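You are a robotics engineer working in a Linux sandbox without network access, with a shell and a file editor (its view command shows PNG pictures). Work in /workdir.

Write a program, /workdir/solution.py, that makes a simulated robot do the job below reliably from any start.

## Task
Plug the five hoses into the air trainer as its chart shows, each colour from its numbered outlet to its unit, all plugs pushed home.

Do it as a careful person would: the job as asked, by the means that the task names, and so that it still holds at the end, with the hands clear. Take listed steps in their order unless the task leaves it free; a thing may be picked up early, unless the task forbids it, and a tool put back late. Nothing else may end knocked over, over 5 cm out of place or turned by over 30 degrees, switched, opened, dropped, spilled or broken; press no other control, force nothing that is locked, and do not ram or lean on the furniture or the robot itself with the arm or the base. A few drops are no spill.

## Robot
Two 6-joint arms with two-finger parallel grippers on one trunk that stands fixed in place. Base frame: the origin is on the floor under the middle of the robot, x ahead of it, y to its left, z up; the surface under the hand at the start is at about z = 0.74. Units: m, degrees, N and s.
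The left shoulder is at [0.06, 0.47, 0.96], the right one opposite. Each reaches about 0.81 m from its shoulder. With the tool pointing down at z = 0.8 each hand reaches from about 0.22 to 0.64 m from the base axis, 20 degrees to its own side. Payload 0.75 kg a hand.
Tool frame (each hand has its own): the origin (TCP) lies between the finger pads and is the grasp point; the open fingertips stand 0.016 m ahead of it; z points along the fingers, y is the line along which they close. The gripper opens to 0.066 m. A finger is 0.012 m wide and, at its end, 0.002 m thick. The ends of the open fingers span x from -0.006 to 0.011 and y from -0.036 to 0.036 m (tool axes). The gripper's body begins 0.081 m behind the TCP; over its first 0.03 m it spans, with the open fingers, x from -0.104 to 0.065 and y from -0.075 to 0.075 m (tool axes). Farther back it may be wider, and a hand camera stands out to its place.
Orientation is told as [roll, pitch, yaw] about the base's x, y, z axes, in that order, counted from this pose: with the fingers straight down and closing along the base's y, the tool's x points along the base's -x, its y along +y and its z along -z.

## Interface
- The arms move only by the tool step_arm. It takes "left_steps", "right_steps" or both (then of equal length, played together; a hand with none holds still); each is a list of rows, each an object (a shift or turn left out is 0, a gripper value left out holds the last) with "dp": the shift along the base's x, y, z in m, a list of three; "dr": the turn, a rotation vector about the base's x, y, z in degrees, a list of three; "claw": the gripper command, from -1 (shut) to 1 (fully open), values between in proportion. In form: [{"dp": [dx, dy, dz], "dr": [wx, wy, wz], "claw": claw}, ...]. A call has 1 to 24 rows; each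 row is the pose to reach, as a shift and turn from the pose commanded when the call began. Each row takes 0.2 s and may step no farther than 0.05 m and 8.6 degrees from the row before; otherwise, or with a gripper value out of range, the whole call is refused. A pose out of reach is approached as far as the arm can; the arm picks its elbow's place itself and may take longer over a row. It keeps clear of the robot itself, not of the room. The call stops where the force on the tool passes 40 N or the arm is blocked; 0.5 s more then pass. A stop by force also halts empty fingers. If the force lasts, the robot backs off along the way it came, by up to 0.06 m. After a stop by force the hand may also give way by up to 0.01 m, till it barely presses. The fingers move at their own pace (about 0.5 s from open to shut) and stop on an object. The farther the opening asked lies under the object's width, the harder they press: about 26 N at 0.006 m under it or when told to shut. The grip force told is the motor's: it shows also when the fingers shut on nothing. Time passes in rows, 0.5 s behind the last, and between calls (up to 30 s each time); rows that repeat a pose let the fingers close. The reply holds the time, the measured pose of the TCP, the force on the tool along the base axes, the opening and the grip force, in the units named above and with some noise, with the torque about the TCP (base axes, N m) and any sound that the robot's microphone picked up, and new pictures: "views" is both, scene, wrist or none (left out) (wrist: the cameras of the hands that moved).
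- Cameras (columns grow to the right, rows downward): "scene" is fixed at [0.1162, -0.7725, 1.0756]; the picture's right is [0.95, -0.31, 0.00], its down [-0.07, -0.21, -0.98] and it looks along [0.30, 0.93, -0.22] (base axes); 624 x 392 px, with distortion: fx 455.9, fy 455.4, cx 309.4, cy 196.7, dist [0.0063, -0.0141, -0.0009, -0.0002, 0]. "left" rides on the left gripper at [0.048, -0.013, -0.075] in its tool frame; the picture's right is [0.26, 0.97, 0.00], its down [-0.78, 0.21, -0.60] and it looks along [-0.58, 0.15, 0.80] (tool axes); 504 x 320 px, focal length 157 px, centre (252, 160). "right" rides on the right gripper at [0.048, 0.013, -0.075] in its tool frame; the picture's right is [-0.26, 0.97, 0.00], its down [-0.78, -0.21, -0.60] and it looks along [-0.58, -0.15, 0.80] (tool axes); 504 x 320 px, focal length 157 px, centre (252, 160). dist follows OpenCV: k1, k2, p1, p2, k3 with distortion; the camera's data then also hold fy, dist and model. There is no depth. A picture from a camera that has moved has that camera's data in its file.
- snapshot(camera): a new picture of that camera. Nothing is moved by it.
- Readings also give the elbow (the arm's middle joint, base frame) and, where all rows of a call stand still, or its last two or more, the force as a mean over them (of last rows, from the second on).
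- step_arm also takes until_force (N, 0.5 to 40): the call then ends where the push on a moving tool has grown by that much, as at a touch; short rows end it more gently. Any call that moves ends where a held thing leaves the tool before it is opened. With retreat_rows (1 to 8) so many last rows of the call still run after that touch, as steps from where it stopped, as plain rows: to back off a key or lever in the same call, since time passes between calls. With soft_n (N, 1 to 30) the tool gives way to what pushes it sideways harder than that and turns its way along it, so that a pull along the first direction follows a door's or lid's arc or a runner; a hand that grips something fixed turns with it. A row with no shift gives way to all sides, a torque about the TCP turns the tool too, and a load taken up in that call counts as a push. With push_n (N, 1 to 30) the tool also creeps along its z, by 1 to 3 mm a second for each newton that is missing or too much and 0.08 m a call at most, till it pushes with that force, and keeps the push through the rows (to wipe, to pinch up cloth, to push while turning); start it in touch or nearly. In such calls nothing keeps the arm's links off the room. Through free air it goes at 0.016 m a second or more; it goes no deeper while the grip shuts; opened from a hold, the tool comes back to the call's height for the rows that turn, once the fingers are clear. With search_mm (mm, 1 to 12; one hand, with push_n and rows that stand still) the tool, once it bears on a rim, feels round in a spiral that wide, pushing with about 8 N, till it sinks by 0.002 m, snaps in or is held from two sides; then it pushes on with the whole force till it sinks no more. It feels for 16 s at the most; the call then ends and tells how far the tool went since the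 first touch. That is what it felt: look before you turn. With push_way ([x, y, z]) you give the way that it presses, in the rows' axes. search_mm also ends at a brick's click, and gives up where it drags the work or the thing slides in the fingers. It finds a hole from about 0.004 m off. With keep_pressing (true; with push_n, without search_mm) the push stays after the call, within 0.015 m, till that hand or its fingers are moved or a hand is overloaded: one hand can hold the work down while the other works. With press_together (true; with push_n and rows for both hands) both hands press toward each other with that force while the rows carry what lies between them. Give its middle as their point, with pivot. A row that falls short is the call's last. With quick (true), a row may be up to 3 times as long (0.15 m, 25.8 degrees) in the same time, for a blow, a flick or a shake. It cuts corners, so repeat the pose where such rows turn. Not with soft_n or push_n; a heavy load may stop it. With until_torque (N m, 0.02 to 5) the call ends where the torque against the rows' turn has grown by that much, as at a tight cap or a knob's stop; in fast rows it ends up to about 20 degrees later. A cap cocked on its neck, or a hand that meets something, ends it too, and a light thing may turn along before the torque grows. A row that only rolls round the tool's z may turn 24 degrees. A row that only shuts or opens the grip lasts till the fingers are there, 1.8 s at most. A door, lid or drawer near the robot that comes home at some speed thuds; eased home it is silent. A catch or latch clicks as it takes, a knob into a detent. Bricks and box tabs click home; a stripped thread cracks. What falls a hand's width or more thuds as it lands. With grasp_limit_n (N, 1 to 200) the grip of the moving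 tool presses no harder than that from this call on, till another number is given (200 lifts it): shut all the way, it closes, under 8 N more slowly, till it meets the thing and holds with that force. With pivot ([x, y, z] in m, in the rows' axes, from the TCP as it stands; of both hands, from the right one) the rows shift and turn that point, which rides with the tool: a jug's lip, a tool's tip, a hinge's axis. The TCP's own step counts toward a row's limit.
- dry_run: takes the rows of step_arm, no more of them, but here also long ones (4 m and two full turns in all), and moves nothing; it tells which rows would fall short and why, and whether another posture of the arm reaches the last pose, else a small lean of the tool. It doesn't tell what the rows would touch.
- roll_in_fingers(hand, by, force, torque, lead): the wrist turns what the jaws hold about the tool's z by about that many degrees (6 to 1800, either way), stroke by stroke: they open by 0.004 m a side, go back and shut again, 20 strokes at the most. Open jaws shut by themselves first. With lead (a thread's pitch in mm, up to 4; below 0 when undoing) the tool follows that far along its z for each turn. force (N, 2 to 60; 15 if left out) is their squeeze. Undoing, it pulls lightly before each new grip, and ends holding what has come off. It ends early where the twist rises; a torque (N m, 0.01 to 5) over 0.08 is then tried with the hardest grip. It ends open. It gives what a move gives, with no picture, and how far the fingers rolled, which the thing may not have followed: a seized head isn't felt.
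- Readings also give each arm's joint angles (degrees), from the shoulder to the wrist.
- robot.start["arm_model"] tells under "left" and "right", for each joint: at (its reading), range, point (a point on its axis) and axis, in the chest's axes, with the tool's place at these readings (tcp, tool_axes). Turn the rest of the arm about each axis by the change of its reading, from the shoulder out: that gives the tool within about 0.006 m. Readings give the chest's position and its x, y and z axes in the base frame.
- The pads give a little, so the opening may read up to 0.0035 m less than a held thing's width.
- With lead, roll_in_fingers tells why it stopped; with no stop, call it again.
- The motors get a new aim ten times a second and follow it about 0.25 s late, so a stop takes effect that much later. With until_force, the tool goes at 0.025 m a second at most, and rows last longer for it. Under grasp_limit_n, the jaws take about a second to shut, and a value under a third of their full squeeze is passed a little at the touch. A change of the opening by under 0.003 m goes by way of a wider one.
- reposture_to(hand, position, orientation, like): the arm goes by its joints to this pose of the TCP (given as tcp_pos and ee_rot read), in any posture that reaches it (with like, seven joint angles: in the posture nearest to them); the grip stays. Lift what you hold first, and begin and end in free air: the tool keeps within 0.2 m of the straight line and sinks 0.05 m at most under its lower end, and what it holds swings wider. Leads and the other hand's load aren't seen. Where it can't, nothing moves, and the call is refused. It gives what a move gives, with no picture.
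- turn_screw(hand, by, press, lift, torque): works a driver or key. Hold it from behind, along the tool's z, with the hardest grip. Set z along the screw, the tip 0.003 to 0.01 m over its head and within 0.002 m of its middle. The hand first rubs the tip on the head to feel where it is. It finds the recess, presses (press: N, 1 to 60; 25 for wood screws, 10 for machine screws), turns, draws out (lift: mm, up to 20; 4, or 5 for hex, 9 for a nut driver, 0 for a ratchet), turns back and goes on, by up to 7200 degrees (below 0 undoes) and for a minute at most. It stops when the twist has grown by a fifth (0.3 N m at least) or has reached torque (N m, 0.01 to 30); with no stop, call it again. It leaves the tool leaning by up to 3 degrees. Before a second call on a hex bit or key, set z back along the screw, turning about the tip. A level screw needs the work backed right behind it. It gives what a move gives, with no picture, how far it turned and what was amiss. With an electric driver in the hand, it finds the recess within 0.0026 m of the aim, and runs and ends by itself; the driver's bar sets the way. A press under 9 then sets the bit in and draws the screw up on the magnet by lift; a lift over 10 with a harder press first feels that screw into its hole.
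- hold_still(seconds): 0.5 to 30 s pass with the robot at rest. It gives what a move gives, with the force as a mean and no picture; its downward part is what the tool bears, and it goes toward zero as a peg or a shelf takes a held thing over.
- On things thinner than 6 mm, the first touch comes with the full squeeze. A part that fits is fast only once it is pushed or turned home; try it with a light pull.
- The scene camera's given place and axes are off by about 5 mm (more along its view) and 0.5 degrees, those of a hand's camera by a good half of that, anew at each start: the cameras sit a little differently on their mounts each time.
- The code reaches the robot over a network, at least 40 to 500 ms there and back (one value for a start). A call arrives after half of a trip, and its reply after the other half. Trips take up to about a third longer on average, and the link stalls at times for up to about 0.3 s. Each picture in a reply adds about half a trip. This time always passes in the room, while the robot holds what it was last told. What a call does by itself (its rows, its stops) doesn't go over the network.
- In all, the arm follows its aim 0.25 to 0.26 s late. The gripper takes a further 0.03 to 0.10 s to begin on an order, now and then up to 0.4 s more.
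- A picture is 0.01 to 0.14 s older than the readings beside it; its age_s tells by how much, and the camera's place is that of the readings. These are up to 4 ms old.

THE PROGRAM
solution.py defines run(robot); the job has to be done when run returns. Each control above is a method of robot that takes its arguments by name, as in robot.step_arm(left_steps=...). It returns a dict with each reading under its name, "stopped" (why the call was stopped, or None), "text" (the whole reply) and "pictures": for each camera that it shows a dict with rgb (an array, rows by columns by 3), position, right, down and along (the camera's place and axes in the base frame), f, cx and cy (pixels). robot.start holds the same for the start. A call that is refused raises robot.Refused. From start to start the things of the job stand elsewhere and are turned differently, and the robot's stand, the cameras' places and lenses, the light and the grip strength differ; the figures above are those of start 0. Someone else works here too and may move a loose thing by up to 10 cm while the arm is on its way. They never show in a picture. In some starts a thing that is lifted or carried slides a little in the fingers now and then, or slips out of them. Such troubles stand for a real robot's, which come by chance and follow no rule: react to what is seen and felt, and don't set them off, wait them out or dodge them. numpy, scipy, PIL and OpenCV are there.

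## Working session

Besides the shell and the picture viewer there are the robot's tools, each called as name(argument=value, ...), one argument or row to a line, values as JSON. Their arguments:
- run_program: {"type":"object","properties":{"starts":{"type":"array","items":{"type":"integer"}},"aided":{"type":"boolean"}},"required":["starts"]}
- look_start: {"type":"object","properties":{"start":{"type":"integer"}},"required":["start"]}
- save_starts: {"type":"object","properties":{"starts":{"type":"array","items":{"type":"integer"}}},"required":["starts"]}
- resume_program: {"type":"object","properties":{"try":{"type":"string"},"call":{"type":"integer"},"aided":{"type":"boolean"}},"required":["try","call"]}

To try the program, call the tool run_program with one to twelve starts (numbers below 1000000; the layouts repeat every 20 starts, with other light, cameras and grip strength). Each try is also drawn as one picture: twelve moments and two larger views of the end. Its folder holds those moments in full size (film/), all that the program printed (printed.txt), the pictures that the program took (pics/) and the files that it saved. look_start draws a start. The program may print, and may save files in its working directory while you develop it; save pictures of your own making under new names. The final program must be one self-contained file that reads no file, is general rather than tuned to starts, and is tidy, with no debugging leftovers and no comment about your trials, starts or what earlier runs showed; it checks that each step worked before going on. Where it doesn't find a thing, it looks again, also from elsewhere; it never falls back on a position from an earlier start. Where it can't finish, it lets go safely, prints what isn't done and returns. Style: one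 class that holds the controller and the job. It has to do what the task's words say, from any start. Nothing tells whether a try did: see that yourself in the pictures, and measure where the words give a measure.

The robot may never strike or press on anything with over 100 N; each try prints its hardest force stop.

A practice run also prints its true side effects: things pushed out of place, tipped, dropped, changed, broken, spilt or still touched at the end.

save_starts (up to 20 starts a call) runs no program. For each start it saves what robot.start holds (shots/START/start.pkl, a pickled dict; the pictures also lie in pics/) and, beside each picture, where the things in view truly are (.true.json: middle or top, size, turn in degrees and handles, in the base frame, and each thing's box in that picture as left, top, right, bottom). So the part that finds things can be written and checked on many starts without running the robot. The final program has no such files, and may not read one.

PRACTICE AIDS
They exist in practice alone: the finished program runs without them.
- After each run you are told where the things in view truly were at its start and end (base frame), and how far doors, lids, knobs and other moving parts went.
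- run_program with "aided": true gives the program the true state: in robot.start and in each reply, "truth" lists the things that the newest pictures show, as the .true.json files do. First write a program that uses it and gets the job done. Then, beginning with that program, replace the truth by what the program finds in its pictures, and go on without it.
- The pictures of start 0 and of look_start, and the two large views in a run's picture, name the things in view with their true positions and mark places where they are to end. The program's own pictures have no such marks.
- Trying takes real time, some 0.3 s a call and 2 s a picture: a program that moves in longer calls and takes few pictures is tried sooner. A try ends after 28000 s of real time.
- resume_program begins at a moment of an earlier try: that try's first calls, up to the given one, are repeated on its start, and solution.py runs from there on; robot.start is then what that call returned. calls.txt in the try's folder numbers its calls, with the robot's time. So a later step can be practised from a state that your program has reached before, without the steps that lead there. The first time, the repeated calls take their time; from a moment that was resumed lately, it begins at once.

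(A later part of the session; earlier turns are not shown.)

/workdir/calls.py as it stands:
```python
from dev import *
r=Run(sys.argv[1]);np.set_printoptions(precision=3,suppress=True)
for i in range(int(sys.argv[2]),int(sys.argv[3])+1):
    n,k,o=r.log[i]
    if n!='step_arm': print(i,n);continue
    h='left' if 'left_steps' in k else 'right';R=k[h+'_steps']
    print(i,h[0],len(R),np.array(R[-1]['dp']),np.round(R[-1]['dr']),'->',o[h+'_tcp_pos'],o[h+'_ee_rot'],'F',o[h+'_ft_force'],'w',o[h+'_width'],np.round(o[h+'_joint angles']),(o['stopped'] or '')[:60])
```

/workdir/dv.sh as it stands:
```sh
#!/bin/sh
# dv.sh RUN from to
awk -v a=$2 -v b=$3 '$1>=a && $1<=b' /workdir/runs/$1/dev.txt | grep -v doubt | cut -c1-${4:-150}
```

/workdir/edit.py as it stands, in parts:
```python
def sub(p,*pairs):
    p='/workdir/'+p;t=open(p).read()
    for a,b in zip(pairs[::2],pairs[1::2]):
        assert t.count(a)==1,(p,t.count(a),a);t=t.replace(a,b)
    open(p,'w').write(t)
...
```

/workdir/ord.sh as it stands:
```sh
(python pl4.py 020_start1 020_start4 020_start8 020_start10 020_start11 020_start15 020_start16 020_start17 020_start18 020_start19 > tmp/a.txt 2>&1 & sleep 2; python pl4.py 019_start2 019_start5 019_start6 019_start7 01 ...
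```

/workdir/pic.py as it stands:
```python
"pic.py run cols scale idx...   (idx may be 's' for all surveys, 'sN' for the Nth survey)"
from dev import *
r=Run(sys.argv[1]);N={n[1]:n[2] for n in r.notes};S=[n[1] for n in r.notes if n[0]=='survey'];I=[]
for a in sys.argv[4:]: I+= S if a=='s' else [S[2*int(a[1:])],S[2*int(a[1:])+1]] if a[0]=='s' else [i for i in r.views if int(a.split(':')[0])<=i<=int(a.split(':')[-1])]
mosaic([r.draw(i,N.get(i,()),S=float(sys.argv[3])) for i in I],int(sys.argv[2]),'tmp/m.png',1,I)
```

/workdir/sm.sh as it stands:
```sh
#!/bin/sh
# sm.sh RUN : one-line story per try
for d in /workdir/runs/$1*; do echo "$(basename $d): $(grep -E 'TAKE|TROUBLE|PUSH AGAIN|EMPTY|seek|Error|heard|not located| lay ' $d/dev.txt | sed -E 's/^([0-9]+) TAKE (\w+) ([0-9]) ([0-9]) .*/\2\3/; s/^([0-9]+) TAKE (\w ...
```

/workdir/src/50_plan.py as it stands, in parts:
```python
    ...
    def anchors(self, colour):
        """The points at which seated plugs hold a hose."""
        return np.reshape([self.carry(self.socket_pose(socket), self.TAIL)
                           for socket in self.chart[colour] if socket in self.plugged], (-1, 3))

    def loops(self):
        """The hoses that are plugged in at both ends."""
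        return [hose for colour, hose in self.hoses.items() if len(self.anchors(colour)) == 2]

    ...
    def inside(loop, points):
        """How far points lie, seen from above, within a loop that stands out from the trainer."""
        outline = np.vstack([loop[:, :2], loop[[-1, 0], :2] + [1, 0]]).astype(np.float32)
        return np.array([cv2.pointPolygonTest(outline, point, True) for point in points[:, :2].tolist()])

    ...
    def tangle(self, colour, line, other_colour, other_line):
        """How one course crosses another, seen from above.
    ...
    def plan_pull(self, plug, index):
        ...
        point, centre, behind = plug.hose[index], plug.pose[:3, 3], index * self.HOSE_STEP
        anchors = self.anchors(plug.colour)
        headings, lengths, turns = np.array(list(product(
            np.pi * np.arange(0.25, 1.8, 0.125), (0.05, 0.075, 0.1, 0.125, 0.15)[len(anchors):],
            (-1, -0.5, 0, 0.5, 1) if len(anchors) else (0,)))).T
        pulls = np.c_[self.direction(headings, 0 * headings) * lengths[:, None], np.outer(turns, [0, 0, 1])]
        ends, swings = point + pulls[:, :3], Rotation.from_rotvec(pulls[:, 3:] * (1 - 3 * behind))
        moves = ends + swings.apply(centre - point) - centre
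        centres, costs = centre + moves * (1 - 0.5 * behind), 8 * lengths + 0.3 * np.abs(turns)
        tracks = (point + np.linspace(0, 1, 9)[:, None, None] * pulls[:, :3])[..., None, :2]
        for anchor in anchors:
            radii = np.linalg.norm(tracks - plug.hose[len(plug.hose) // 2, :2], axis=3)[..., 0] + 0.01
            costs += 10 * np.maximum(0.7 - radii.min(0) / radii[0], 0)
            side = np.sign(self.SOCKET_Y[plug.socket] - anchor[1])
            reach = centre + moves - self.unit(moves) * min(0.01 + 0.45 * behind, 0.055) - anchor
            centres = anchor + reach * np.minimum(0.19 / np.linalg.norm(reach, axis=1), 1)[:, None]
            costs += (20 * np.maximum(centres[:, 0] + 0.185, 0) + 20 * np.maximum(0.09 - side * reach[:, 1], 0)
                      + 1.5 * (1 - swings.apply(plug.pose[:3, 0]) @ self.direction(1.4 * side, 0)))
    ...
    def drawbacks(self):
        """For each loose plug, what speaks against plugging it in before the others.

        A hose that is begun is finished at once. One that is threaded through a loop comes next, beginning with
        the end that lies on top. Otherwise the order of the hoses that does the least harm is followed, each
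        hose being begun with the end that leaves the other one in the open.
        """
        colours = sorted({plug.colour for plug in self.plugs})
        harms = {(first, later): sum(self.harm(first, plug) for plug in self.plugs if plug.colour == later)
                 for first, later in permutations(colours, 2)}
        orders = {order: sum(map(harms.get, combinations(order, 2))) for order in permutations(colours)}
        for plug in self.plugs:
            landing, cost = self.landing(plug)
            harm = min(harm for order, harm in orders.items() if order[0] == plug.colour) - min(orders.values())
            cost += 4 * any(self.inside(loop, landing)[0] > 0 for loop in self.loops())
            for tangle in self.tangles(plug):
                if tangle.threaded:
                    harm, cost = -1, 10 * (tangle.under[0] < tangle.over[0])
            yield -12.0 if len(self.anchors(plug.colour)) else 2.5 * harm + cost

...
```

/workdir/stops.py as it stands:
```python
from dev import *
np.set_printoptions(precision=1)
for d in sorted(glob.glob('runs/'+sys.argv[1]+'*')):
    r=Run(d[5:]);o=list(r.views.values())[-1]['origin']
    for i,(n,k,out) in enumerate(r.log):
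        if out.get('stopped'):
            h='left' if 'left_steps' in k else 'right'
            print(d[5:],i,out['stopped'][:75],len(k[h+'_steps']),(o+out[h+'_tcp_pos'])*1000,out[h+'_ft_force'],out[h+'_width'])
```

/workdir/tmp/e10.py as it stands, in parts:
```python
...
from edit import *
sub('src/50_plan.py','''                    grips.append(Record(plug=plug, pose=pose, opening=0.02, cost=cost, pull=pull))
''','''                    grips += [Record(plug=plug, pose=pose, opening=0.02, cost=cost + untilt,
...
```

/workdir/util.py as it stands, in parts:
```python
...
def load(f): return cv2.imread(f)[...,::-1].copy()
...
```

```bash
cd /workdir && cat > /tmp/e5.py <<'E'
import sys;sys.path.insert(0,'/workdir')
from edit import sub
sub('src/50_plan.py','''            cost += 4 * any(self.inside(loop, landing)[0] > 0 for loop in self.loops())
''','''            cost += 2.5 * harm + 4 * any(self.inside(loop, landing)[0] > 0 for loop in self.loops())
''','''harm, cost = -1, 10 * (tangle.under[0] < tangle.over[0])''','''cost = 8.0 if tangle.under[0] < tangle.over[0] else -8.0''',
'''yield -12.0 if len(self.anchors(plug.colour)) else 2.5 * harm + cost''','''yield -16.0 if len(self.anchors(plug.colour)) else cost''',
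'''        centres, costs = centre + moves * (1 - 0.5 * behind), 8 * lengths + 0.3 * np.abs(turns)
''','''        centres = centre + moves * (1 - 0.5 * behind)
        costs = 8 * lengths + 0.3 * np.abs(turns) + 2 * (not len(anchors))
''')
E
python /tmp/e5.py && ./build.sh && sh ord.sh
cp -r src src_v7
```

```text
1 black7(4+0) yellow8(0+1) blue6(0+0) green3(0+0) red5(0+1)
4 black9(2+0) yellow8(0+0) green3(0+0) blue6(0+0) red5(0+0)
8 black9(0+0) yellow8(0+5) blue6(0+0) red5(0+0) green3(0+1)
10 black9(1+0) blue6(0+0) yellow4(0+0) green3(0+1) red5(0+2)
11 black9(1+2) yellow8(0+0) blue6(0+0) green3(4+3) red5(0+0)
15 black9(2+1) yellow8(0+0) blue6(0+0) green3(0+0) red5(0+1)
16 black9(1+0) yellow8(0+0) blue6(0+1) green3(0+1) red5(0+0)
17 black9(1+0) green3(5+0) yellow4(8+0) blue6(0+0) red5(0+1)
18 black9(0+0) yellow8(0+0) blue6(0+0) green3(0+0) red5(0+2)
19 black9(1+2) yellow8(0+0) blue6(0+1) green3(0+1) red5(0+0)
2 black9(1+3) yellow8(0+1) blue6(0+1) green3(0+0) red5(0+0)
5 black9(1+2) yellow8(0+0) blue6(0+0) green3(0+0) red5(0+1)
6 black9(1+1) yellow8(0+0) blue6(0+1) green3(0+1) red5r(0+4)
7 black9(2+1) yellow8(0+0) blue6(0+0) red5r(0+4) green3(0+1)
9 yellow8(0+0) black7(4+0) green3(0+0) blue6(0+0) red5(0+0)
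12 black9(1+1) yellow8(0+0) blue6(0+0) green3(0+0) red5(0+1)
13 blue6(0+0) yellow8(0+1) black7(4+0) green3(0+2) red5(0+3)
14 black9(0+1) yellow8(0+0) blue6(0+0) green3(0+0) red5(0+2)
0 black9(2+0) blue2(0+0) yellow8(0+0) green3(0+2) red5(0+0)
3 black7(4+1) yellow8(0+0) blue6(0+0) green3(0+0) red5r(0+4)
```

run_program(
  starts=[62,63,64,66,67,69,71,74,78,79],
  aided=true,
)

```text
start 62: the program ran to its end; ended at 1272 s after 688 calls; force stops 1, the hardest at 40 N; side effects: none; picture: runs/023_start62/film.png
truly, at the start (base frame, m): green trainer hose middle [0.342, 0.085, 0.746]; green hose plug middle [0.403, 0.179, 0.748], turned -68.0 degrees; green hose plug middle [0.418, 0.136, 0.747], turned -65.0 degrees; yellow trainer hose middle [0.319, -0.156, 0.744]; yellow hose plug middle [0.399, -0.075, 0.747], turned -74.0 degrees; yellow hose plug middle [0.414, -0.127, 0.747], turned -74.0 degrees; red trainer hose middle [0.324, 0.194, 0.744]; red hose plug middle [0.374, 0.295, 0.747], turned -62.0 degrees; red hose plug middle [0.4, 0.248, 0.747], turned -62.0 degrees; blue trainer hose middle [0.341, 0.029, 0.746]; blue hose plug middle [0.454, 0.039, 0.747], turned -118.0 degrees; blue hose plug middle [0.426, -0.006, 0.747], turned -118.0 degrees; black trainer hose middle [0.294, -0.296, 0.744]; black hose plug middle [0.342, -0.194, 0.747], turned -61.0 degrees; black hose plug middle [0.369, -0.241, 0.747], turned -61.0 degrees; caddy end piece middle [0.435, 0.413, 0.83], turned -90.0 degrees
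truly, at the end (base frame, m): green trainer hose middle [0.453, 0.143, 0.792]; green hose plug middle [0.49, 0.02, 0.788], turned 88.0 degrees; green hose plug middle [0.489, 0.249, 0.788], turned 92.0 degrees; yellow trainer hose middle [0.395, -0.12, 0.776]; yellow hose plug middle [0.49, -0.017, 0.788], turned -89.0 degrees; yellow hose plug middle [0.49, -0.204, 0.788], turned -92.0 degrees; red trainer hose middle [0.403, 0.052, 0.789]; red hose plug middle [0.49, 0.174, 0.788], turned -88.0 degrees; red hose plug middle [0.49, -0.053, 0.788], turned -91.0 degrees; blue trainer hose middle [0.406, 0.008, 0.788]; blue hose plug middle [0.49, 0.101, 0.787], turned -92.0 degrees; blue hose plug middle [0.49, -0.088, 0.788], turned -92.0 degrees; black trainer hose middle [0.396, -0.221, 0.769]; black hose plug middle [0.49, -0.125, 0.788], turned -90.0 degrees; black hose plug middle [0.49, -0.284, 0.788], turned -92.0 degrees; caddy end piece middle [0.435, 0.413, 0.83], turned -90.0 degrees
All ten plugs are home.
plugged 10 troubles 1 real 1862 cpu 123 mem 457

start 63: the program ran to its end; ended at 1742 s after 807 calls; force stops 0; side effects: none; picture: runs/023_start63/film.png
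truly, at the start (base frame, m): green trainer hose middle [0.361, 0.018, 0.749]; green hose plug middle [0.428, 0.105, 0.747], turned -59.0 degrees; green hose plug middle [0.456, 0.059, 0.747], turned -59.0 degrees; yellow trainer hose middle [0.342, -0.205, 0.744]; yellow hose plug middle [0.424, -0.126, 0.747], turned -81.0 degrees; yellow hose plug middle [0.432, -0.179, 0.747], turned -81.0 degrees; red trainer hose middle [0.311, 0.164, 0.744]; red hose plug middle [0.41, 0.219, 0.747], turned -96.0 degrees; red hose plug middle [0.404, 0.165, 0.747], turned -96.0 degrees; blue trainer hose middle [0.317, -0.03, 0.744]; blue hose plug middle [0.427, -0.008, 0.747], turned -114.0 degrees; blue hose plug middle [0.406, -0.057, 0.747], turned -114.0 degrees; black trainer hose middle [0.363, -0.362, 0.744]; black hose plug middle [0.432, -0.272, 0.747], turned -73.0 degrees; black hose plug middle [0.448, -0.324, 0.747], turned -73.0 degrees; caddy end piece middle [0.485, 0.363, 0.83], turned -90.0 degrees
truly, at the end (base frame, m): green trainer hose middle [0.459, 0.066, 0.781]; green hose plug middle [0.54, 0.199, 0.788], turned -87.0 degrees; green hose plug middle [0.54, -0.031, 0.787], turned -90.0 degrees; yellow trainer hose middle [0.45, -0.176, 0.769]; yellow hose plug middle [0.54, -0.067, 0.787], turned -88.0 degrees; yellow hose plug middle [0.54, -0.254, 0.788], turned -93.0 degrees; red trainer hose middle [0.461, 0.009, 0.784]; red hose plug middle [0.54, 0.125, 0.788], turned -90.0 degrees; red hose plug middle [0.54, -0.102, 0.789], turned 72.0 degrees; blue trainer hose middle [0.446, -0.051, 0.776]; blue hose plug middle [0.54, 0.05, 0.788], turned -90.0 degrees; blue hose plug middle [0.54, -0.138, 0.788], turned -92.0 degrees; black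 trainer hose middle [0.447, -0.269, 0.767]; black hose plug middle [0.54, -0.175, 0.788], turned -90.0 degrees; black hose plug middle [0.54, -0.334, 0.788], turned -91.0 degrees; caddy end piece middle [0.485, 0.363, 0.83], turned -90.0 degrees
All ten plugs are home.
plugged 10 troubles 1 real 2182 cpu 159 mem 456

start 64: the program ran to its end; ended at 1567 s after 801 calls; force stops 0; side effects: none; picture: runs/023_start64/film.png
truly, at the start (base frame, m): green trainer hose middle [0.338, 0.165, 0.744]; green hose plug middle [0.44, 0.211, 0.747], turned -102.0 degrees; green hose plug middle [0.43, 0.158, 0.747], turned -101.0 degrees; yellow trainer hose middle [0.307, -0.047, 0.747]; yellow hose plug middle [0.421, -0.034, 0.747], turned -118.0 degrees; yellow hose plug middle [0.393, -0.082, 0.747], turned -119.0 degrees; red trainer hose middle [0.253, 0.198, 0.744]; red hose plug middle [0.325, 0.289, 0.747], turned -72.0 degrees; red hose plug middle [0.342, 0.228, 0.747], turned -77.0 degrees; blue trainer hose middle [0.313, 0.006, 0.746]; blue hose plug middle [0.407, 0.068, 0.748], turned -91.0 degrees; blue hose plug middle [0.403, 0.024, 0.748], turned -87.0 degrees; black trainer hose middle [0.311, -0.202, 0.744]; black hose plug middle [0.421, -0.175, 0.747], turned -112.0 degrees; black hose plug middle [0.401, -0.225, 0.747], turned -112.0 degrees; caddy end piece middle [0.435, 0.463, 0.83], turned -90.0 degrees
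truly, at the end (base frame, m): green trainer hose middle [0.405, 0.178, 0.777]; green hose plug middle [0.49, 0.3, 0.788], turned -90.0 degrees; green hose plug middle [0.49, 0.07, 0.788], turned -92.0 degrees; yellow trainer hose middle [0.401, -0.074, 0.77]; yellow hose plug middle [0.49, 0.032, 0.788], turned -88.0 degrees; yellow hose plug middle [0.49, -0.154, 0.788], turned -92.0 degrees; red trainer hose middle [0.403, 0.102, 0.781]; red hose plug middle [0.49, 0.224, 0.788], turned -88.0 degrees; red hose plug middle [0.49, -0.002, 0.788], turned -92.0 degrees; blue trainer hose middle [0.357, -0.055, 0.767]; blue hose plug middle [0.489, -0.039, 0.788], turned 90.0 degrees; blue hose plug middle [0.378, 0.006, 0.75], turned 131.0 degrees; black trainer hose middle [0.397, -0.172, 0.766]; black hose plug middle [0.49, -0.075, 0.788], turned -89.0 degrees; black hose plug middle [0.49, -0.235, 0.788], turned -91.0 degrees; caddy end piece middle [0.435, 0.463, 0.83], turned -90.0 degrees
Traceback (most recent call last):
  File "solution.py", line 1748, in run
    s.run()
    ~~~~~^^
  File "solution.py", line 1695, in run
    self.work()
    ~~~~~~~~~^^
  File "solution.py", line 1682, in work
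    self.handle(grip)
    ~~~~~~~~~~~^^^^^^
  File "solution.py", line 1659, in handle
    self.log("TAKE", grip.plug.colour, grip.plug.socket, getattr(grip, "socket", "tug"), grip.arm.name)
    ~~~~~~~~^^^^^^^^^^^^^^^^^^^^^^^^^^^^^^^^^^^^^^^^^^^^^^^^^^^^^^^^^^^^^^^^^^^^^^^^^^^^^^^^^^^^^^^^^^^
  File "solution.py", line 1721, in _log
    if r.takes[-9:].count(r.takes[-1]) == 9: raise KeyError('dev stop')
                                             ^^^^^^^^^^^^^^^^^^^^^^^^^^
KeyError: 'dev stop'

plugged 9 troubles 1 real 2127 cpu 179 mem 457

start 66: the program ran to its end; ended at 1122 s after 607 calls; force stops 0; side effects: none; picture: runs/023_start66/film.png
truly, at the start (base frame, m): green trainer hose middle [0.336, 0.017, 0.744]; green hose plug middle [0.404, 0.107, 0.747], turned -72.0 degrees; green hose plug middle [0.421, 0.056, 0.747], turned -72.0 degrees; yellow trainer hose middle [0.296, -0.172, 0.746]; yellow hose plug middle [0.394, -0.113, 0.748], turned -94.0 degrees; yellow hose plug middle [0.39, -0.175, 0.747], turned -98.0 degrees; red trainer hose middle [0.276, 0.186, 0.744]; red hose plug middle [0.365, 0.256, 0.747], turned -87.0 degrees; red hose plug middle [0.367, 0.202, 0.747], turned -87.0 degrees; blue trainer hose middle [0.347, -0.079, 0.744]; blue hose plug middle [0.425, 0.003, 0.747], turned -79.0 degrees; blue hose plug middle [0.435, -0.051, 0.747], turned -79.0 degrees; black trainer hose middle [0.364, -0.319, 0.744]; black hose plug middle [0.456, -0.254, 0.747], turned -90.0 degrees; black hose plug middle [0.456, -0.308, 0.747], turned -90.0 degrees; caddy end piece middle [0.435, 0.363, 0.83], turned -90.0 degrees
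truly, at the end (base frame, m): green trainer hose middle [0.405, 0.077, 0.778]; green hose plug middle [0.49, 0.2, 0.788], turned -89.0 degrees; green hose plug middle [0.49, -0.03, 0.788], turned -92.0 degrees; yellow trainer hose middle [0.398, -0.175, 0.774]; yellow hose plug middle [0.49, -0.067, 0.788], turned -89.0 degrees; yellow hose plug middle [0.49, -0.255, 0.788], turned -91.0 degrees; red trainer hose middle [0.403, 0.003, 0.78]; red hose plug middle [0.49, 0.125, 0.788], turned -89.0 degrees; red hose plug middle [0.49, -0.102, 0.788], turned -92.0 degrees; blue trainer hose middle [0.398, -0.055, 0.773]; blue hose plug middle [0.49, 0.05, 0.788], turned -89.0 degrees; blue hose plug middle [0.49, -0.138, 0.788], turned -92.0 degrees; black trainer hose middle [0.396, -0.272, 0.771]; black hose plug middle [0.49, -0.176, 0.788], turned -88.0 degrees; black hose plug middle [0.49, -0.335, 0.788], turned -91.0 degrees; caddy end piece middle [0.435, 0.363, 0.83], turned -90.0 degrees
All ten plugs are home.
plugged 10 troubles 0 real 1512 cpu 130 mem 456

start 67: the program ran to its end; ended at 1186 s after 666 calls; force stops 0; side effects: none; picture: runs/023_start67/film.png
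truly, at the start (base frame, m): green trainer hose middle [0.285, 0.094, 0.744]; green hose plug middle [0.397, 0.102, 0.747], turned -121.0 degrees; green hose plug middle [0.369, 0.056, 0.747], turned -121.0 degrees; yellow trainer hose middle [0.26, -0.161, 0.744]; yellow hose plug middle [0.367, -0.127, 0.747], turned -108.0 degrees; yellow hose plug middle [0.351, -0.178, 0.747], turned -107.0 degrees; red trainer hose middle [0.334, 0.181, 0.744]; red hose plug middle [0.439, 0.224, 0.747], turned -103.0 degrees; red hose plug middle [0.427, 0.171, 0.747], turned -103.0 degrees; blue trainer hose middle [0.329, -0.058, 0.744]; blue hose plug middle [0.439, -0.031, 0.747], turned -111.0 degrees; blue hose plug middle [0.419, -0.081, 0.747], turned -111.0 degrees; black trainer hose middle [0.339, -0.328, 0.744]; black hose plug middle [0.434, -0.267, 0.747], turned -93.0 degrees; black hose plug middle [0.431, -0.321, 0.747], turned -93.0 degrees; caddy end piece middle [0.435, 0.363, 0.83], turned -90.0 degrees
truly, at the end (base frame, m): green trainer hose middle [0.408, 0.072, 0.79]; green hose plug middle [0.49, 0.2, 0.788], turned -89.0 degrees; green hose plug middle [0.49, -0.03, 0.788], turned -92.0 degrees; yellow trainer hose middle [0.397, -0.174, 0.775]; yellow hose plug middle [0.49, -0.067, 0.788], turned -90.0 degrees; yellow hose plug middle [0.49, -0.254, 0.788], turned -92.0 degrees; red trainer hose middle [0.402, 0.003, 0.786]; red hose plug middle [0.49, 0.124, 0.788], turned -88.0 degrees; red hose plug middle [0.49, -0.102, 0.788], turned -93.0 degrees; blue trainer hose middle [0.397, -0.057, 0.778]; blue hose plug middle [0.49, 0.049, 0.788], turned -88.0 degrees; blue hose plug middle [0.49, -0.138, 0.788], turned -92.0 degrees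; black trainer hose middle [0.395, -0.271, 0.772]; black hose plug middle [0.49, -0.175, 0.788], turned -89.0 degrees; black hose plug middle [0.49, -0.335, 0.788], turned -91.0 degrees; caddy end piece middle [0.435, 0.363, 0.83], turned -90.0 degrees
All ten plugs are home.
plugged 10 troubles 0 real 1655 cpu 131 mem 457

start 69: the program ran to its end; ended at 1174 s after 675 calls; force stops 0; side effects: none; picture: runs/023_start69/film.png
truly, at the start (base frame, m): green trainer hose middle [0.328, 0.135, 0.744]; green hose plug middle [0.429, 0.186, 0.747], turned -98.0 degrees; green hose plug middle [0.421, 0.133, 0.747], turned -99.0 degrees; yellow trainer hose middle [0.332, -0.087, 0.744]; yellow hose plug middle [0.433, -0.036, 0.747], turned -87.0 degrees; yellow hose plug middle [0.435, -0.09, 0.747], turned -87.0 degrees; red trainer hose middle [0.341, 0.266, 0.744]; red hose plug middle [0.401, 0.361, 0.747], turned -68.0 degrees; red hose plug middle [0.422, 0.311, 0.747], turned -68.0 degrees; blue trainer hose middle [0.252, 0.014, 0.744]; blue hose plug middle [0.345, 0.077, 0.747], turned -90.0 degrees; blue hose plug middle [0.344, 0.025, 0.747], turned -90.0 degrees; black trainer hose middle [0.248, -0.191, 0.744]; black hose plug middle [0.35, -0.143, 0.747], turned -100.0 degrees; black hose plug middle [0.341, -0.196, 0.747], turned -100.0 degrees; caddy end piece middle [0.435, 0.463, 0.83], turned -90.0 degrees
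truly, at the end (base frame, m): green trainer hose middle [0.405, 0.178, 0.776]; green hose plug middle [0.49, 0.3, 0.788], turned -89.0 degrees; green hose plug middle [0.49, 0.07, 0.788], turned -92.0 degrees; yellow trainer hose middle [0.396, -0.067, 0.771]; yellow hose plug middle [0.49, 0.033, 0.788], turned -88.0 degrees; yellow hose plug middle [0.49, -0.154, 0.788], turned -92.0 degrees; red trainer hose middle [0.403, 0.103, 0.782]; red hose plug middle [0.49, 0.225, 0.788], turned -90.0 degrees; red hose plug middle [0.49, -0.002, 0.788], turned -91.0 degrees; blue trainer hose middle [0.397, 0.044, 0.777]; blue hose plug middle [0.49, 0.15, 0.788], turned -89.0 degrees; blue hose plug middle [0.49, -0.038, 0.788], turned -91.0 degrees; black trainer hose middle [0.395, -0.172, 0.774]; black hose plug middle [0.49, -0.075, 0.788], turned -88.0 degrees; black hose plug middle [0.49, -0.234, 0.788], turned -91.0 degrees; caddy end piece middle [0.435, 0.463, 0.83], turned -90.0 degrees
All ten plugs are home.
plugged 10 troubles 0 real 1601 cpu 131 mem 457

start 71: the program ran to its end; ended at 1256 s after 682 calls; force stops 0; side effects: none; picture: runs/023_start71/film.png
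truly, at the start (base frame, m): green trainer hose middle [0.336, 0.104, 0.75]; green hose plug middle [0.446, 0.126, 0.748], turned 132.0 degrees; green hose plug middle [0.418, 0.092, 0.747], turned 96.0 degrees; yellow trainer hose middle [0.301, -0.102, 0.744]; yellow hose plug middle [0.405, -0.056, 0.747], turned -102.0 degrees; yellow hose plug middle [0.394, -0.109, 0.747], turned -102.0 degrees; red trainer hose middle [0.298, 0.219, 0.744]; red hose plug middle [0.385, 0.291, 0.747], turned -85.0 degrees; red hose plug middle [0.385, 0.244, 0.747], turned -80.0 degrees; blue trainer hose middle [0.258, 0.025, 0.744]; blue hose plug middle [0.364, 0.065, 0.747], turned -104.0 degrees; blue hose plug middle [0.351, 0.013, 0.747], turned -104.0 degrees; black trainer hose middle [0.376, -0.304, 0.744]; black hose plug middle [0.428, -0.204, 0.747], turned -63.0 degrees; black hose plug middle [0.453, -0.252, 0.747], turned -63.0 degrees; caddy end piece middle [0.435, 0.413, 0.83], turned -90.0 degrees
truly, at the end (base frame, m): green trainer hose middle [0.405, 0.143, 0.784]; green hose plug middle [0.49, 0.019, 0.788], turned 89.0 degrees; green hose plug middle [0.49, 0.25, 0.788], turned 91.0 degrees; yellow trainer hose middle [0.397, -0.124, 0.775]; yellow hose plug middle [0.49, -0.017, 0.787], turned -89.0 degrees; yellow hose plug middle [0.49, -0.204, 0.788], turned -92.0 degrees; red trainer hose middle [0.403, 0.052, 0.79]; red hose plug middle [0.49, 0.175, 0.788], turned -89.0 degrees; red hose plug middle [0.49, -0.053, 0.788], turned -91.0 degrees; blue trainer hose middle [0.397, -0.006, 0.778]; blue hose plug middle [0.49, 0.1, 0.788], turned -89.0 degrees; blue hose plug middle [0.49, -0.088, 0.788], turned -92.0 degrees; black trainer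 hose middle [0.396, -0.221, 0.77]; black hose plug middle [0.49, -0.125, 0.788], turned -89.0 degrees; black hose plug middle [0.49, -0.285, 0.788], turned -91.0 degrees; caddy end piece middle [0.435, 0.413, 0.83], turned -90.0 degrees
All ten plugs are home.
plugged 10 troubles 0 real 1719 cpu 136 mem 457

start 74: the program ran to its end; ended at 1637 s after 898 calls; force stops 0; side effects: none; picture: runs/023_start74/film.png
truly, at the start (base frame, m): green trainer hose middle [0.343, 0.122, 0.746]; green hose plug middle [0.417, 0.208, 0.748], turned -74.0 degrees; green hose plug middle [0.426, 0.159, 0.747], turned -74.0 degrees; yellow trainer hose middle [0.288, -0.071, 0.744]; yellow hose plug middle [0.381, -0.006, 0.747], turned -90.0 degrees; yellow hose plug middle [0.381, -0.06, 0.747], turned -90.0 degrees; red trainer hose middle [0.325, 0.294, 0.744]; red hose plug middle [0.437, 0.308, 0.747], turned -118.0 degrees; red hose plug middle [0.411, 0.26, 0.747], turned -118.0 degrees; blue trainer hose middle [0.308, 0.041, 0.747]; blue hose plug middle [0.418, 0.065, 0.747], turned -111.0 degrees; blue hose plug middle [0.397, 0.024, 0.747], turned -108.0 degrees; black trainer hose middle [0.374, -0.2, 0.744]; black hose plug middle [0.427, -0.1, 0.747], turned -63.0 degrees; black hose plug middle [0.451, -0.148, 0.747], turned -63.0 degrees
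truly, at the end (base frame, m): green trainer hose middle [0.439, 0.188, 0.791]; green hose plug middle [0.489, 0.299, 0.788], turned 93.0 degrees; green hose plug middle [0.49, 0.069, 0.788], turned 90.0 degrees; yellow trainer hose middle [0.397, -0.074, 0.774]; yellow hose plug middle [0.49, 0.033, 0.788], turned -88.0 degrees; yellow hose plug middle [0.49, -0.154, 0.788], turned -91.0 degrees; red trainer hose middle [0.428, 0.105, 0.818]; red hose plug middle [0.49, 0.225, 0.788], turned -89.0 degrees; red hose plug middle [0.49, -0.002, 0.788], turned -91.0 degrees; blue trainer hose middle [0.43, 0.1, 0.788]; blue hose plug middle [0.49, 0.15, 0.787], turned -92.0 degrees; blue hose plug middle [0.49, -0.038, 0.788], turned -93.0 degrees; black trainer hose middle [0.397, -0.171, 0.768]; black hose plug middle [0.49, -0.075, 0.788], turned -89.0 degrees; black hose plug middle [0.49, -0.234, 0.788], turned -91.0 degrees; caddy end piece middle [0.435, 0.463, 0.83], turned -90.0 degrees
All ten plugs are home.
plugged 10 troubles 3 real 2389 cpu 170 mem 456

start 78: the program ran to its end; ended at 1640 s after 923 calls; force stops 2, the hardest at 41 N; side effects: none; picture: runs/023_start78/film.png
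truly, at the start (base frame, m): green trainer hose middle [0.276, 0.105, 0.744]; green hose plug middle [0.352, 0.189, 0.747], turned -77.0 degrees; green hose plug middle [0.364, 0.136, 0.747], turned -77.0 degrees; yellow trainer hose middle [0.293, -0.07, 0.744]; yellow hose plug middle [0.393, -0.017, 0.747], turned -98.0 degrees; yellow hose plug middle [0.386, -0.071, 0.747], turned -98.0 degrees; red trainer hose middle [0.329, 0.222, 0.744]; red hose plug middle [0.425, 0.282, 0.747], turned -81.0 degrees; red hose plug middle [0.433, 0.228, 0.747], turned -81.0 degrees; blue trainer hose middle [0.334, 0.077, 0.744]; blue hose plug middle [0.434, 0.125, 0.747], turned -111.0 degrees; blue hose plug middle [0.414, 0.075, 0.747], turned -112.0 degrees; black trainer hose middle [0.328, -0.144, 0.744]; black hose plug middle [0.438, -0.117, 0.747], turned -112.0 degrees; black hose plug middle [0.418, -0.167, 0.747], turned -112.0 degrees; caddy end piece middle [0.435, 0.463, 0.83], turned -90.0 degrees
truly, at the end (base frame, m): green trainer hose middle [0.41, 0.167, 0.786]; green hose plug middle [0.49, 0.299, 0.788], turned -88.0 degrees; green hose plug middle [0.49, 0.069, 0.788], turned -90.0 degrees; yellow trainer hose middle [0.397, -0.073, 0.774]; yellow hose plug middle [0.49, 0.033, 0.787], turned -89.0 degrees; yellow hose plug middle [0.49, -0.154, 0.788], turned -92.0 degrees; red trainer hose middle [0.4, 0.109, 0.79]; red hose plug middle [0.49, 0.225, 0.788], turned -89.0 degrees; red hose plug middle [0.49, -0.002, 0.788], turned -93.0 degrees; blue trainer hose middle [0.406, 0.075, 0.785]; blue hose plug middle [0.49, 0.15, 0.787], turned -93.0 degrees; blue hose plug middle [0.49, -0.038, 0.788], turned -92.0 degrees; black trainer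 hose middle [0.397, -0.172, 0.768]; black hose plug middle [0.49, -0.075, 0.788], turned -89.0 degrees; black hose plug middle [0.49, -0.235, 0.788], turned -91.0 degrees; caddy end piece middle [0.435, 0.463, 0.83], turned -90.0 degrees
All ten plugs are home.
plugged 10 troubles 3 real 2264 cpu 161 mem 457

start 79: the program ran to its end; ended at 1060 s after 593 calls; force stops 0; side effects: none; picture: runs/023_start79/film.png
truly, at the start (base frame, m): green trainer hose middle [0.386, 0.234, 0.746]; green hose plug middle [0.487, 0.194, 0.747], turned -147.0 degrees; green hose plug middle [0.463, 0.191, 0.747], turned -129.0 degrees; yellow trainer hose middle [0.34, -0.05, 0.744]; yellow hose plug middle [0.437, 0.013, 0.747], turned -91.0 degrees; yellow hose plug middle [0.431, -0.042, 0.747], turned -93.0 degrees; red trainer hose middle [0.3, 0.198, 0.744]; red hose plug middle [0.354, 0.302, 0.747], turned -62.0 degrees; red hose plug middle [0.387, 0.239, 0.747], turned -70.0 degrees; blue trainer hose middle [0.35, 0.037, 0.744]; blue hose plug middle [0.443, 0.101, 0.747], turned -90.0 degrees; blue hose plug middle [0.443, 0.047, 0.747], turned -92.0 degrees; black trainer hose middle [0.389, -0.265, 0.744]; black hose plug middle [0.442, -0.165, 0.747], turned -63.0 degrees; black hose plug middle [0.466, -0.214, 0.747], turned -63.0 degrees
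truly, at the end (base frame, m): green trainer hose middle [0.454, 0.177, 0.783]; green hose plug middle [0.54, 0.3, 0.788], turned -89.0 degrees; green hose plug middle [0.54, 0.07, 0.788], turned -92.0 degrees; yellow trainer hose middle [0.447, -0.073, 0.775]; yellow hose plug middle [0.54, 0.033, 0.788], turned -89.0 degrees; yellow hose plug middle [0.54, -0.154, 0.788], turned -92.0 degrees; red trainer hose middle [0.453, 0.103, 0.789]; red hose plug middle [0.54, 0.225, 0.788], turned -89.0 degrees; red hose plug middle [0.54, -0.002, 0.788], turned -92.0 degrees; blue trainer hose middle [0.447, 0.044, 0.781]; blue hose plug middle [0.54, 0.15, 0.788], turned -89.0 degrees; blue hose plug middle [0.54, -0.038, 0.788], turned -92.0 degrees; black trainer hose middle [0.447, -0.17, 0.767]; black hose plug middle [0.54, -0.075, 0.788], turned -89.0 degrees; black hose plug middle [0.54, -0.235, 0.788], turned -91.0 degrees; caddy end piece middle [0.485, 0.463, 0.83], turned -90.0 degrees
All ten plugs are home.
plugged 10 troubles 0 real 1413 cpu 123 mem 456
```

```bash
cd /workdir; sh sm.sh 023 | sed -E 's/self.log.*//; s/TROUBLE the fingers stand (0.0[0-9]+) m apart and have no proper hold/NOHOLD \1/g' | cut -c1-700; python stops.py 023 | cut -c1-250
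```

```text
023_start62: black9;black7;yellow8;yellow4;blue6;blue2;green3;361 not located;399 PUSH AGAIN 3 0.0128;green0;437 not located;477 not located;red5;red1;587 PUSH AGAIN 1 0.0079;610 PUSH AGAIN 1 0.0091;630 PUSH AGAIN 0 0.0125;640 TROUBLE in push again;649 PUSH AGAIN 2 0.0123;
023_start63: black9;black7;yellow8;yellow4;blue6;blue2;green3;green0;470:red5-None;lay;red1;560 seek red [-0.07  0.09  0.  ];560:red5-tug;598 seek red [-0.04  0.1   0.  ];598:red5-None;lay;613 TROUBLE the left hand was stopped: stopped in row 7 (left hand): the arm was blocked; the commanded pose is now the measured one;634:red5-None;lay;red5;673 not located;709 PUSH AGAIN 0 0.0123;733 PUSH AGAIN 2 0.0125;757 PUSH AGAIN 3 0.0113;776 PUSH AGAIN 3 0.0122;
023_start64: black9;black7;yellow8;yellow4;green3;green0;red5;red1;blue6;458 not located;517 seek blue [-0.05 -0.02  0.  ];517:blue2-tug;556 seek blue [-0.04 -0.02  0.  ];556:blue2-tug;568 TROUBLE something lies under the fingertips;587:blue2-tug;629 seek blue [-0.09 -0.05  0.  ];629:blue2-tug;blue2;lay;blue2;lay;blue2;lay;blue2;lay;blue2;    
023_start66: black9;black7;yellow8;yellow4;blue6;blue2;green3;green0;461:red5-None;lay;red5;red1;
023_start67: black9;black7;yellow8;yellow4;blue6;blue2;red5;red1;green3;524:green0-tug;557:green0-None;561 not located;lay;green0;642 PUSH AGAIN 7 0.0129;
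023_start69: yellow8;yellow4;black9;black7;256 PUSH AGAIN 7 0.0125;green3;green0;lay;green0;blue6;blue2;red5;red1;650 PUSH AGAIN 7 0.0130;
023_start71: black9;black7;134 PUSH AGAIN 7 0.0127;yellow8;yellow4;blue6;blue2;green3;429:green0-tug;460:green0-None;lay;green0;red5;red1;645 PUSH AGAIN 2 0.0127;
023_start74: black9;black7;yellow8;yellow4;blue6;blue2;green3;423 not located;429 TROUBLE something lies under the fingertips;red5;red1;506 not located;542 seat 1 red EMPTY 0.02;red1;lay;579 ['heard: thud'];579 TROUBLE the left hand was stopped: stopped in row 7 (left hand): the held thing left the tool; the commanded pose is now the measured one;red1;lay;617 ['heard: thud'];617 TROUBLE the left hand was stopped: stopped in row 10 (left hand): the held thing left the tool; the commanded pose is now the measured one;637:red1-tug;red1;672 not located;green3;723 not located;758 PUSH AGAIN 3 0.0130;green0;838 PUSH AGAIN 2 0.0120;872 PUSH AGAIN 6 0.0123;
023_start78: black9;black7;136 PUSH AGAIN 7 0.0129;yellow8;yellow4;blue6;blue2;green3;green0;red5;510 TROUBLE the left hand was stopped: stopped in row 4 (left hand): the arm was blocked; the commanded pose is now the measured one;511 ['heard: pop'];517 PUSH AGAIN 0 0.0109;541 seat 3 green EMPTY 0.01;543 PUSH AGAIN 4 0.0114;569 PUSH AGAIN 6 0.0129;green3;red5;red1;734 TROUBLE something lies under the fingertips;red1;771 TROUBLE the left hand was stopped: stopped in row 6 (left hand): the arm was blocked; the commanded pose is now the measured one;794:red1-tug;red1;829 not located;869 PUSH AGAIN 2 0.0082;897 PUSH AGAIN 6 0.0110;
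023_start79: black9;black7;yellow8;yellow4;blue6;blue2;green3;green0;red5;512 not located;red1;582 not located;
023_start62 393 stopped in row 4 (left hand): the arm was blocked; the commanded pose is no 4 [-13.9  78.3  61.8] [-2.4, 3.4, -1.7] 0.0136
023_start62 639 stopped in row 2 (left hand): the force on the tool passed its limit at 40  2 [-22.2 307.9  60. ] [-2.3, 2.0, 5.8] 0.017
023_start62 643 stopped in row 3 (left hand): the held thing left the tool; the commanded p 3 [-34.3 304.5  97.9] [-1.7, 0.2, 1.8] 0.023
023_start63 613 stopped in row 7 (left hand): the arm was blocked; the commanded pose is no 9 [-141.3  103.8   51.1] [1.1, 3.1, 2.5] 0.0137
023_start67 393 stopped in row 4 (left hand): the arm was blocked; the commanded pose is no 4 [-20.8   7.2  57. ] [-1.9, 4.8, 1.0] 0.0137
023_start74 258 stopped in row 4 (right hand): the arm was blocked; the commanded pose is n 4 [-20.4  38.5  61.2] [-2.0, -0.9, 4.9] 0.0136
023_start74 340 stopped in row 4 (left hand): the arm was blocked; the commanded pose is no 4 [-17.6 -33.3  56.2] [0.3, -0.2, 3.3] 0.0136
023_start74 579 stopped in row 7 (left hand): the held thing left the tool; the commanded p 10 [-93.1 247.9  88.9] [1.1, -1.3, -1.4] 0.0
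023_start74 617 stopped in row 10 (left hand): the held thing left the tool; the commanded  12 [-113.3  246.3   89.9] [-1.7, 1.5, 1.0] 0.0
023_start78 510 stopped in row 4 (left hand): the arm was blocked; the commanded pose is no 4 [-29.   14.9  57.5] [-8.8, 9.3, 7.7] 0.0138
023_start78 515 stopped in row 2 (left hand): the held thing left the tool; the commanded p 2 [-174.2    8.2  106.6] [1.3, -2.4, -0.6] 0.0291
023_start78 771 stopped in row 6 (left hand): the arm was blocked; the commanded pose is no 6 [-66.6 189.6  58.6] [0.0, -6.5, -3.3] 0.0136
023_start78 775 stopped in row 9 (left hand): the force on the tool passed its limit at 41  10 [-123.1  187.2   84.2] [7.7, -5.4, -4.2] 0.0282
023_start78 778 stopped in row 2 (left hand): the force on the tool passed its limit at 40  2 [-120.9  189.9  102.2] [12.4, -7.7, -8.4] 0.0372
023_start79 242 stopped in row 4 (right hand): the arm was blocked; the commanded pose is n 4 [-13.5  28.6  51.6] [-0.1, -2.1, -3.9] 0.0137
```

```bash
cd /workdir && sh dv.sh 023_start78 478 545 170 | grep -v "  at "; python calls.py 023_start78 498 516 | cut -c1-200; python - <<'E'
import sys;sys.path.insert(0,'/workdir')
import pickle
v=pickle.load(open('/workdir/runs/023_start78/log.pkl','rb'))[2];print([k for k in v if 470<k<545])
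E
```

```text
493 survey {9: 'black', 7: 'black', 8: 'yellow', 4: 'yellow', 6: 'blue', 2: 'blue', 3: 'green', 0: 'green'} 2
493   red 5 (-67.1 230.3 7.9 h11 p-2) score 0.69 drawback 0.0 snag 3 left t20 o0.025 s5 cost 2.2
493   tug red left at [-143.84  212.48   16.67] by [-75.   0.   0.] cost 11.3
493 TAKE red 5 5 left
496 again (-67.6 231.7 8.6 h10 p-6) 0.80
496 refined (-69.4 230.5 7.8 h9 p0) true(-69.0 230.7 8.0 h8 p0)
496   grip 20 0.025 5 cost 2.4 [-70.4  228.82  19.52]
502   closed 0.0136
509 hold 0.0136 (-24.7 12.4 46.4 h1 p-0) (-24.1 12.5 46.4 h-1 p-5) true(-24.0 12.0 44.2 h8 p-28)
510 TROUBLE the left hand was stopped: stopped in row 4 (left hand): the arm was blocked; the commanded pose is now the measured one
511 ['heard: pop']
517 seat 0 green 0.73 (-15.0 302.4 47.9 h0 p0) true(-15.0 303.0 48.0 h1 p0)
517 PUSH AGAIN 0 0.010967980337100261
524     repush 5 [-21.26 301.14  59.8 ] [-7.31  1.27  1.25] 0.0134 False 
525     repush 7 [-21.16 301.04  59.6 ] [-12.03   3.97   4.03] 0.0134 False 
526     repush 9 [-19.82 301.02  59.6 ] [-10.     0.81   2.26] 0.0134 False 
527     repush 11 [-19.34 301.02  59.59] [-12.17   1.82   1.65] 0.0134 False 
528     repush 13 [-18.65 301.33  59.55] [-19.2    2.59   6.84] 0.0134 False 
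529     repush 15 [-18.52 301.31  59.39] [-22.64   2.3    7.11] 0.0134 False 
535 seat 0 green 0.75 (-12.9 302.4 47.9 h0 p0) true(-12.0 303.0 48.0 h1 p1)
537 seat 2 blue 0.76 (-12.7 152.6 47.9 h1 p0) true(-12.0 153.0 48.0 h1 p1)
541 seat 3 green EMPTY 0.01
543 seat 4 yellow 0.70 (-14.5 35.3 48.0 h2 p0) true(-14.0 34.9 47.0 h2 p2)
543 PUSH AGAIN 4 0.01147638898980836
498 l 6 [ 0.018  0.01  -0.053] [1. 0. 0.] -> [0.4187, 0.2219, 0.7744] [3.6, -20.3, 12.4] F [-2.8, 1.3, 2.0] w 0.0248 [ 43.  31.   0. 108. -32.  37.  81.] 
499 l 2 [ 0.    -0.002 -0.   ] [-1. -0.  0.] -> [0.4205, 0.22, 0.7737] [2.9, -20.3, 12.7] F [-2.0, 0.3, 1.8] w 0.025 [ 43.  31.   0. 108. -32.  36.  81.] 
500 l 5 [ 0.004  0.003 -0.015] [1. 0. 0.] -> [0.4244, 0.222, 0.7591] [3.9, -20.1, 12.4] F [-3.9, 2.6, 3.5] w 0.0248 [ 43.  34.   0. 106. -33.  36.  82.] 
501 l 2 [0.    0.    0.008] [-1. -1.  0.] -> [0.4249, 0.222, 0.7587] [3.5, -20.3, 12.9] F [2.4, -3.1, -0.3] w 0.0179 [ 42.  34.   0. 107. -33.  36.  83.] 
502 l 2 [0. 0. 0.] [0. 0. 0.] -> [0.424, 0.2229, 0.759] [3.6, -20.3, 12.9] F [3.2, -3.2, -0.3] w 0.0136 [ 42.  34.   0. 107. -33.  36.  83.] 
503 l 3 [-0.014 -0.003  0.012] [ 0.  0. -1.] -> [0.4131, 0.2215, 0.7705] [3.7, -20.3, 12.2] F [3.1, -2.0, -3.6] w 0.0136 [ 44.  31.   0. 109. -33.  36.  83.] 
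504 l 3 [-0.015 -0.001  0.008] [-0.  0.  1.] -> [0.3984, 0.2205, 0.7805] [4.1, -19.8, 12.8] F [3.6, -1.5, -3.2] w 0.0136 [ 45.  29.   0. 111. -32.  38.  84.] 
505 l 5 [ 0.003 -0.004  0.049] [-1. -1. -1.] -> [0.3979, 0.2179, 0.8246] [3.7, -20.3, 12.4] F [1.3, -0.1, -4.3] w 0.0136 [ 46.  22.   0. 110. -28.  43.  79.] 
506 l 14 [ 0.017 -0.22  -0.008] [-22.  -1. -10.] -> [0.4455, 0.0265, 0.8174] [-17.6, -18.6, 11.7] F [-0.9, 14.4, 1.2] w 0.0136 [ 52.  42.   0.  78. -13.  37.  69.] 
507 l 4 [ 0.008 -0.029  0.002] [-3.  0. -1.] -> [0.464, 0.0153, 0.8107] [-19.1, -17.6, 12.3] F [-5.9, 25.8, 0.2] w 0.0138 [ 50.  46.   0.  71. -10.  38.  66.] 
508 l 4 [-0.005 -0.018 -0.009] [-1. -1. -2.] -> [0.4716, 0.0091, 0.8001] [-19.5, -18.0, 11.9] F [-7.3, 31.2, 2.2] w 0.0136 [50. 48.  0. 68. -9. 38. 65.] 
509 snapshot
510 l 4 [-0.008 -0.013  0.018] [-2. -5.  1.] -> [0.471, 0.0119, 0.7975] [-17.4, -22.1, 11.9] F [-8.8, 9.3, 7.7] w 0.0138 [ 52.  48.   0.  70. -18.  38.  72.] stopped in row 4 (left hand): the arm was 
511 l 9 [-0.087 -0.002  0.006] [-1.  0. -0.] -> [0.4094, 0.0261, 0.7988] [-17.9, -22.5, 14.0] F [6.7, 4.0, -0.1] w 0.0138 [ 57.  40.   0.  86. -27.  32.  88.] 
512 l 5 [-0.025 -0.014 -0.039] [ 1.  2. -2.] -> [0.3999, 0.0224, 0.7716] [-16.3, -21.9, 12.5] F [2.5, 14.7, 5.4] w 0.0138 [ 58.  43.   0.  85. -28.  31.  89.] 
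513 l 2 [0. 0. 0.] [0. 0. 0.] -> [0.3871, 0.0134, 0.7677] [-16.6, -21.3, 12.1] F [2.2, 9.2, 2.8] w 0.0233 [ 59.  44.   0.  85. -28.  31.  90.] 
514 l 10 [-0.04   0.002  0.067] [-1.  0. -1.] -> [0.3491, 0.0136, 0.8212] [-16.7, -20.7, 11.7] F [7.6, 2.5, -4.0] w 0.024 [ 63.  35.   0.  90. -26.  35.  90.] 
515 l 2 [0.004 0.013 0.02 ] [ 0. -1.  1.] -> [0.3258, 0.0052, 0.8466] [-18.3, -20.6, 10.7] F [1.3, -2.4, -0.6] w 0.0291 [ 66.  31.   0.  92. -25.  36.  90.] stopped in row 2 (left hand): the held thin
516 l 16 [ 0.148  0.286 -0.019] [14. 12. -1.] -> [0.4702, 0.2908, 0.8341] [-2.8, -10.7, 5.6] F [-2.9, 1.9, 0.4] w 0.066 [ 25.  23.   0. 104.  -4.  42.  33.] 
[477, 479, 481, 483, 485, 487, 489, 491, 493, 496, 509, 517, 535, 537, 539, 541, 543]
```

```bash
cd /workdir && python pic.py 023_start78 3 1 481 483 496 509 537 539; python calls.py 023_start78 764 780 | cut -c1-220 | sed -E 's/\[ ?-?[0-9]+\. +-?[0-9]+\. +0\..*\]//' ; python calls.py 023_start63 606 618 | cut -c1-220 | sed -E 's/\[ ?-?[0-9]+\. +-?[0-9]+\. +0\..*\]//'
```

```text
764 l 4 [ 0.001  0.002 -0.001] [ 0.  0. -0.] -> [0.4365, 0.1008, 0.756] [-5.0, -31.9, 37.1] F [-3.9, -0.4, 2.2] w 0.0177  
765 l 2  
766 l 3 [-0.013 -0.009  0.023] [-0. -0. -1.] -> [0.4296, 0.1015, 0.7638] [-3.8, -31.9, 36.4] F [1.9, -4.8, -3.2] w 0.0136  
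767 l 4 [-0.031 -0.007  0.012] [-0. -0. -0.] -> [0.4143, 0.1089, 0.7797] [-4.3, -32.5, 38.8] F [9.1, -5.2, -2.9] w 0.0136  
768 l 6 [-0.014 -0.018  0.048] [-1.  0. -3.] -> [0.4026, 0.099, 0.8164] [-2.9, -32.5, 35.1] F [6.6, 0.1, -7.8] w 0.0136  
769 l 12 [0.009 0.126 0.006] [  7.   3. -30.] -> [0.3895, 0.1767, 0.8387] [0.4, -30.9, -1.7] F [15.2, -24.5, -16.0] w 0.0136  
770 l 6 [ 0.057  0.043 -0.03 ] [ 4. -0.  5.] -> [0.4274, 0.1943, 0.8207] [3.3, -31.9, -1.0] F [-4.6, -17.9, -0.9] w 0.0138  
771 l 6 [ 0.023  0.026 -0.024] [1. 0. 3.] -> [0.4334, 0.1866, 0.7986] [3.3, -31.5, -1.5] F [0.0, -6.5, -3.3] w 0.0136  stopped in row 6 (left hand): the arm was blocked; the comma
772 l 6 [-0.052 -0.     0.003] [-0.  0. -0.] -> [0.3865, 0.1814, 0.8112] [1.6, -32.8, -1.3] F [10.7, -16.0, -5.2] w 0.0136  
773 l 5 [-0.005  0.005 -0.049] [2. 2. 1.] -> [0.382, 0.1847, 0.7715] [2.5, -31.3, 0.0] F [5.4, -11.3, 2.6] w 0.0138  
774 l 2  
775 l 10 [-0.035 -0.002  0.06 ]  stopped in row 9 (left hand): the force on the tool passed i
776 l 2  
777 l 4 [-0.003 -0.006  0.025] [-1. -1. -0.] -> [0.3755, 0.1845, 0.8344] [0.4, -32.5, 4.8] F [15.0, -12.0, -13.0] w 0.0348  
778 l 2 [-0.015  0.001  0.005] [-0. -0. -1.] -> [0.3791, 0.1869, 0.8422] [-2.0, -33.2, 7.4] F [12.4, -7.7, -8.4] w 0.0372  stopped in row 2 (left hand): the force on the tool passed i
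779 l 20 [ 0.034 -0.095  0.114] [  1.  21. -22.] -> [0.4066, 0.0909, 0.9534] [-2.0, -12.1, -16.1] F [-3.5, 4.4, -0.5] w 0.066  
780 snapshot
606 l 4 [ 0.002 -0.    -0.   ]  
607 l 2  
608 l 3 [-0.008  0.004  0.03 ] [-1. -1. -0.] -> [0.499, 0.0102, 0.7747] [5.3, -25.7, -47.4] F [5.9, -5.9, -2.1] w 0.0134  
609 l 5 [-0.045 -0.001  0.007] [-0.  1.  1.] -> [0.4619, 0.0132, 0.7855] [5.2, -25.7, -46.0] F [6.6, -5.8, -2.8] w 0.0134  
610 l 5 [-0.007 -0.006  0.049] [-0.  0. -1.] -> [0.4547, 0.0114, 0.8238] [4.6, -24.8, -46.6] F [4.4, -0.9, -6.3] w 0.0134  
611 l 2  
612 l 10 [-0.097 -0.039 -0.004] [-8.  2. 18.] -> [0.4019, -0.0047, 0.8345] [-0.7, -29.1, -22.8] F [12.5, -0.4, -4.6] w 0.0137  
613 l 9 [-0.042 -0.023 -0.086] [-1.  3. -3.] -> [0.4087, 0.0008, 0.7911] [-1.7, -29.0, -21.6] F [1.1, 3.1, 2.5] w 0.0137  stopped in row 7 (left hand): the arm was blocked; the comma
614 l 2  
615 l 3 [-0.002  0.004 -0.03 ]  
616 l 2  
617 l 10 [-0.034  0.007  0.065] [-1.  0. -1.] -> [0.3607, 0.0006, 0.8228] [-1.6, -28.1, -23.4] F [1.9, -4.1, -2.5] w 0.0224  
618 l 2 [0.009 0.01  0.018] [-1. -1.  2.] -> [0.3694, 0.0104, 0.8412] [-2.3, -29.3, -21.5] F [1.9, -5.6, -2.1] w 0.0224  
```

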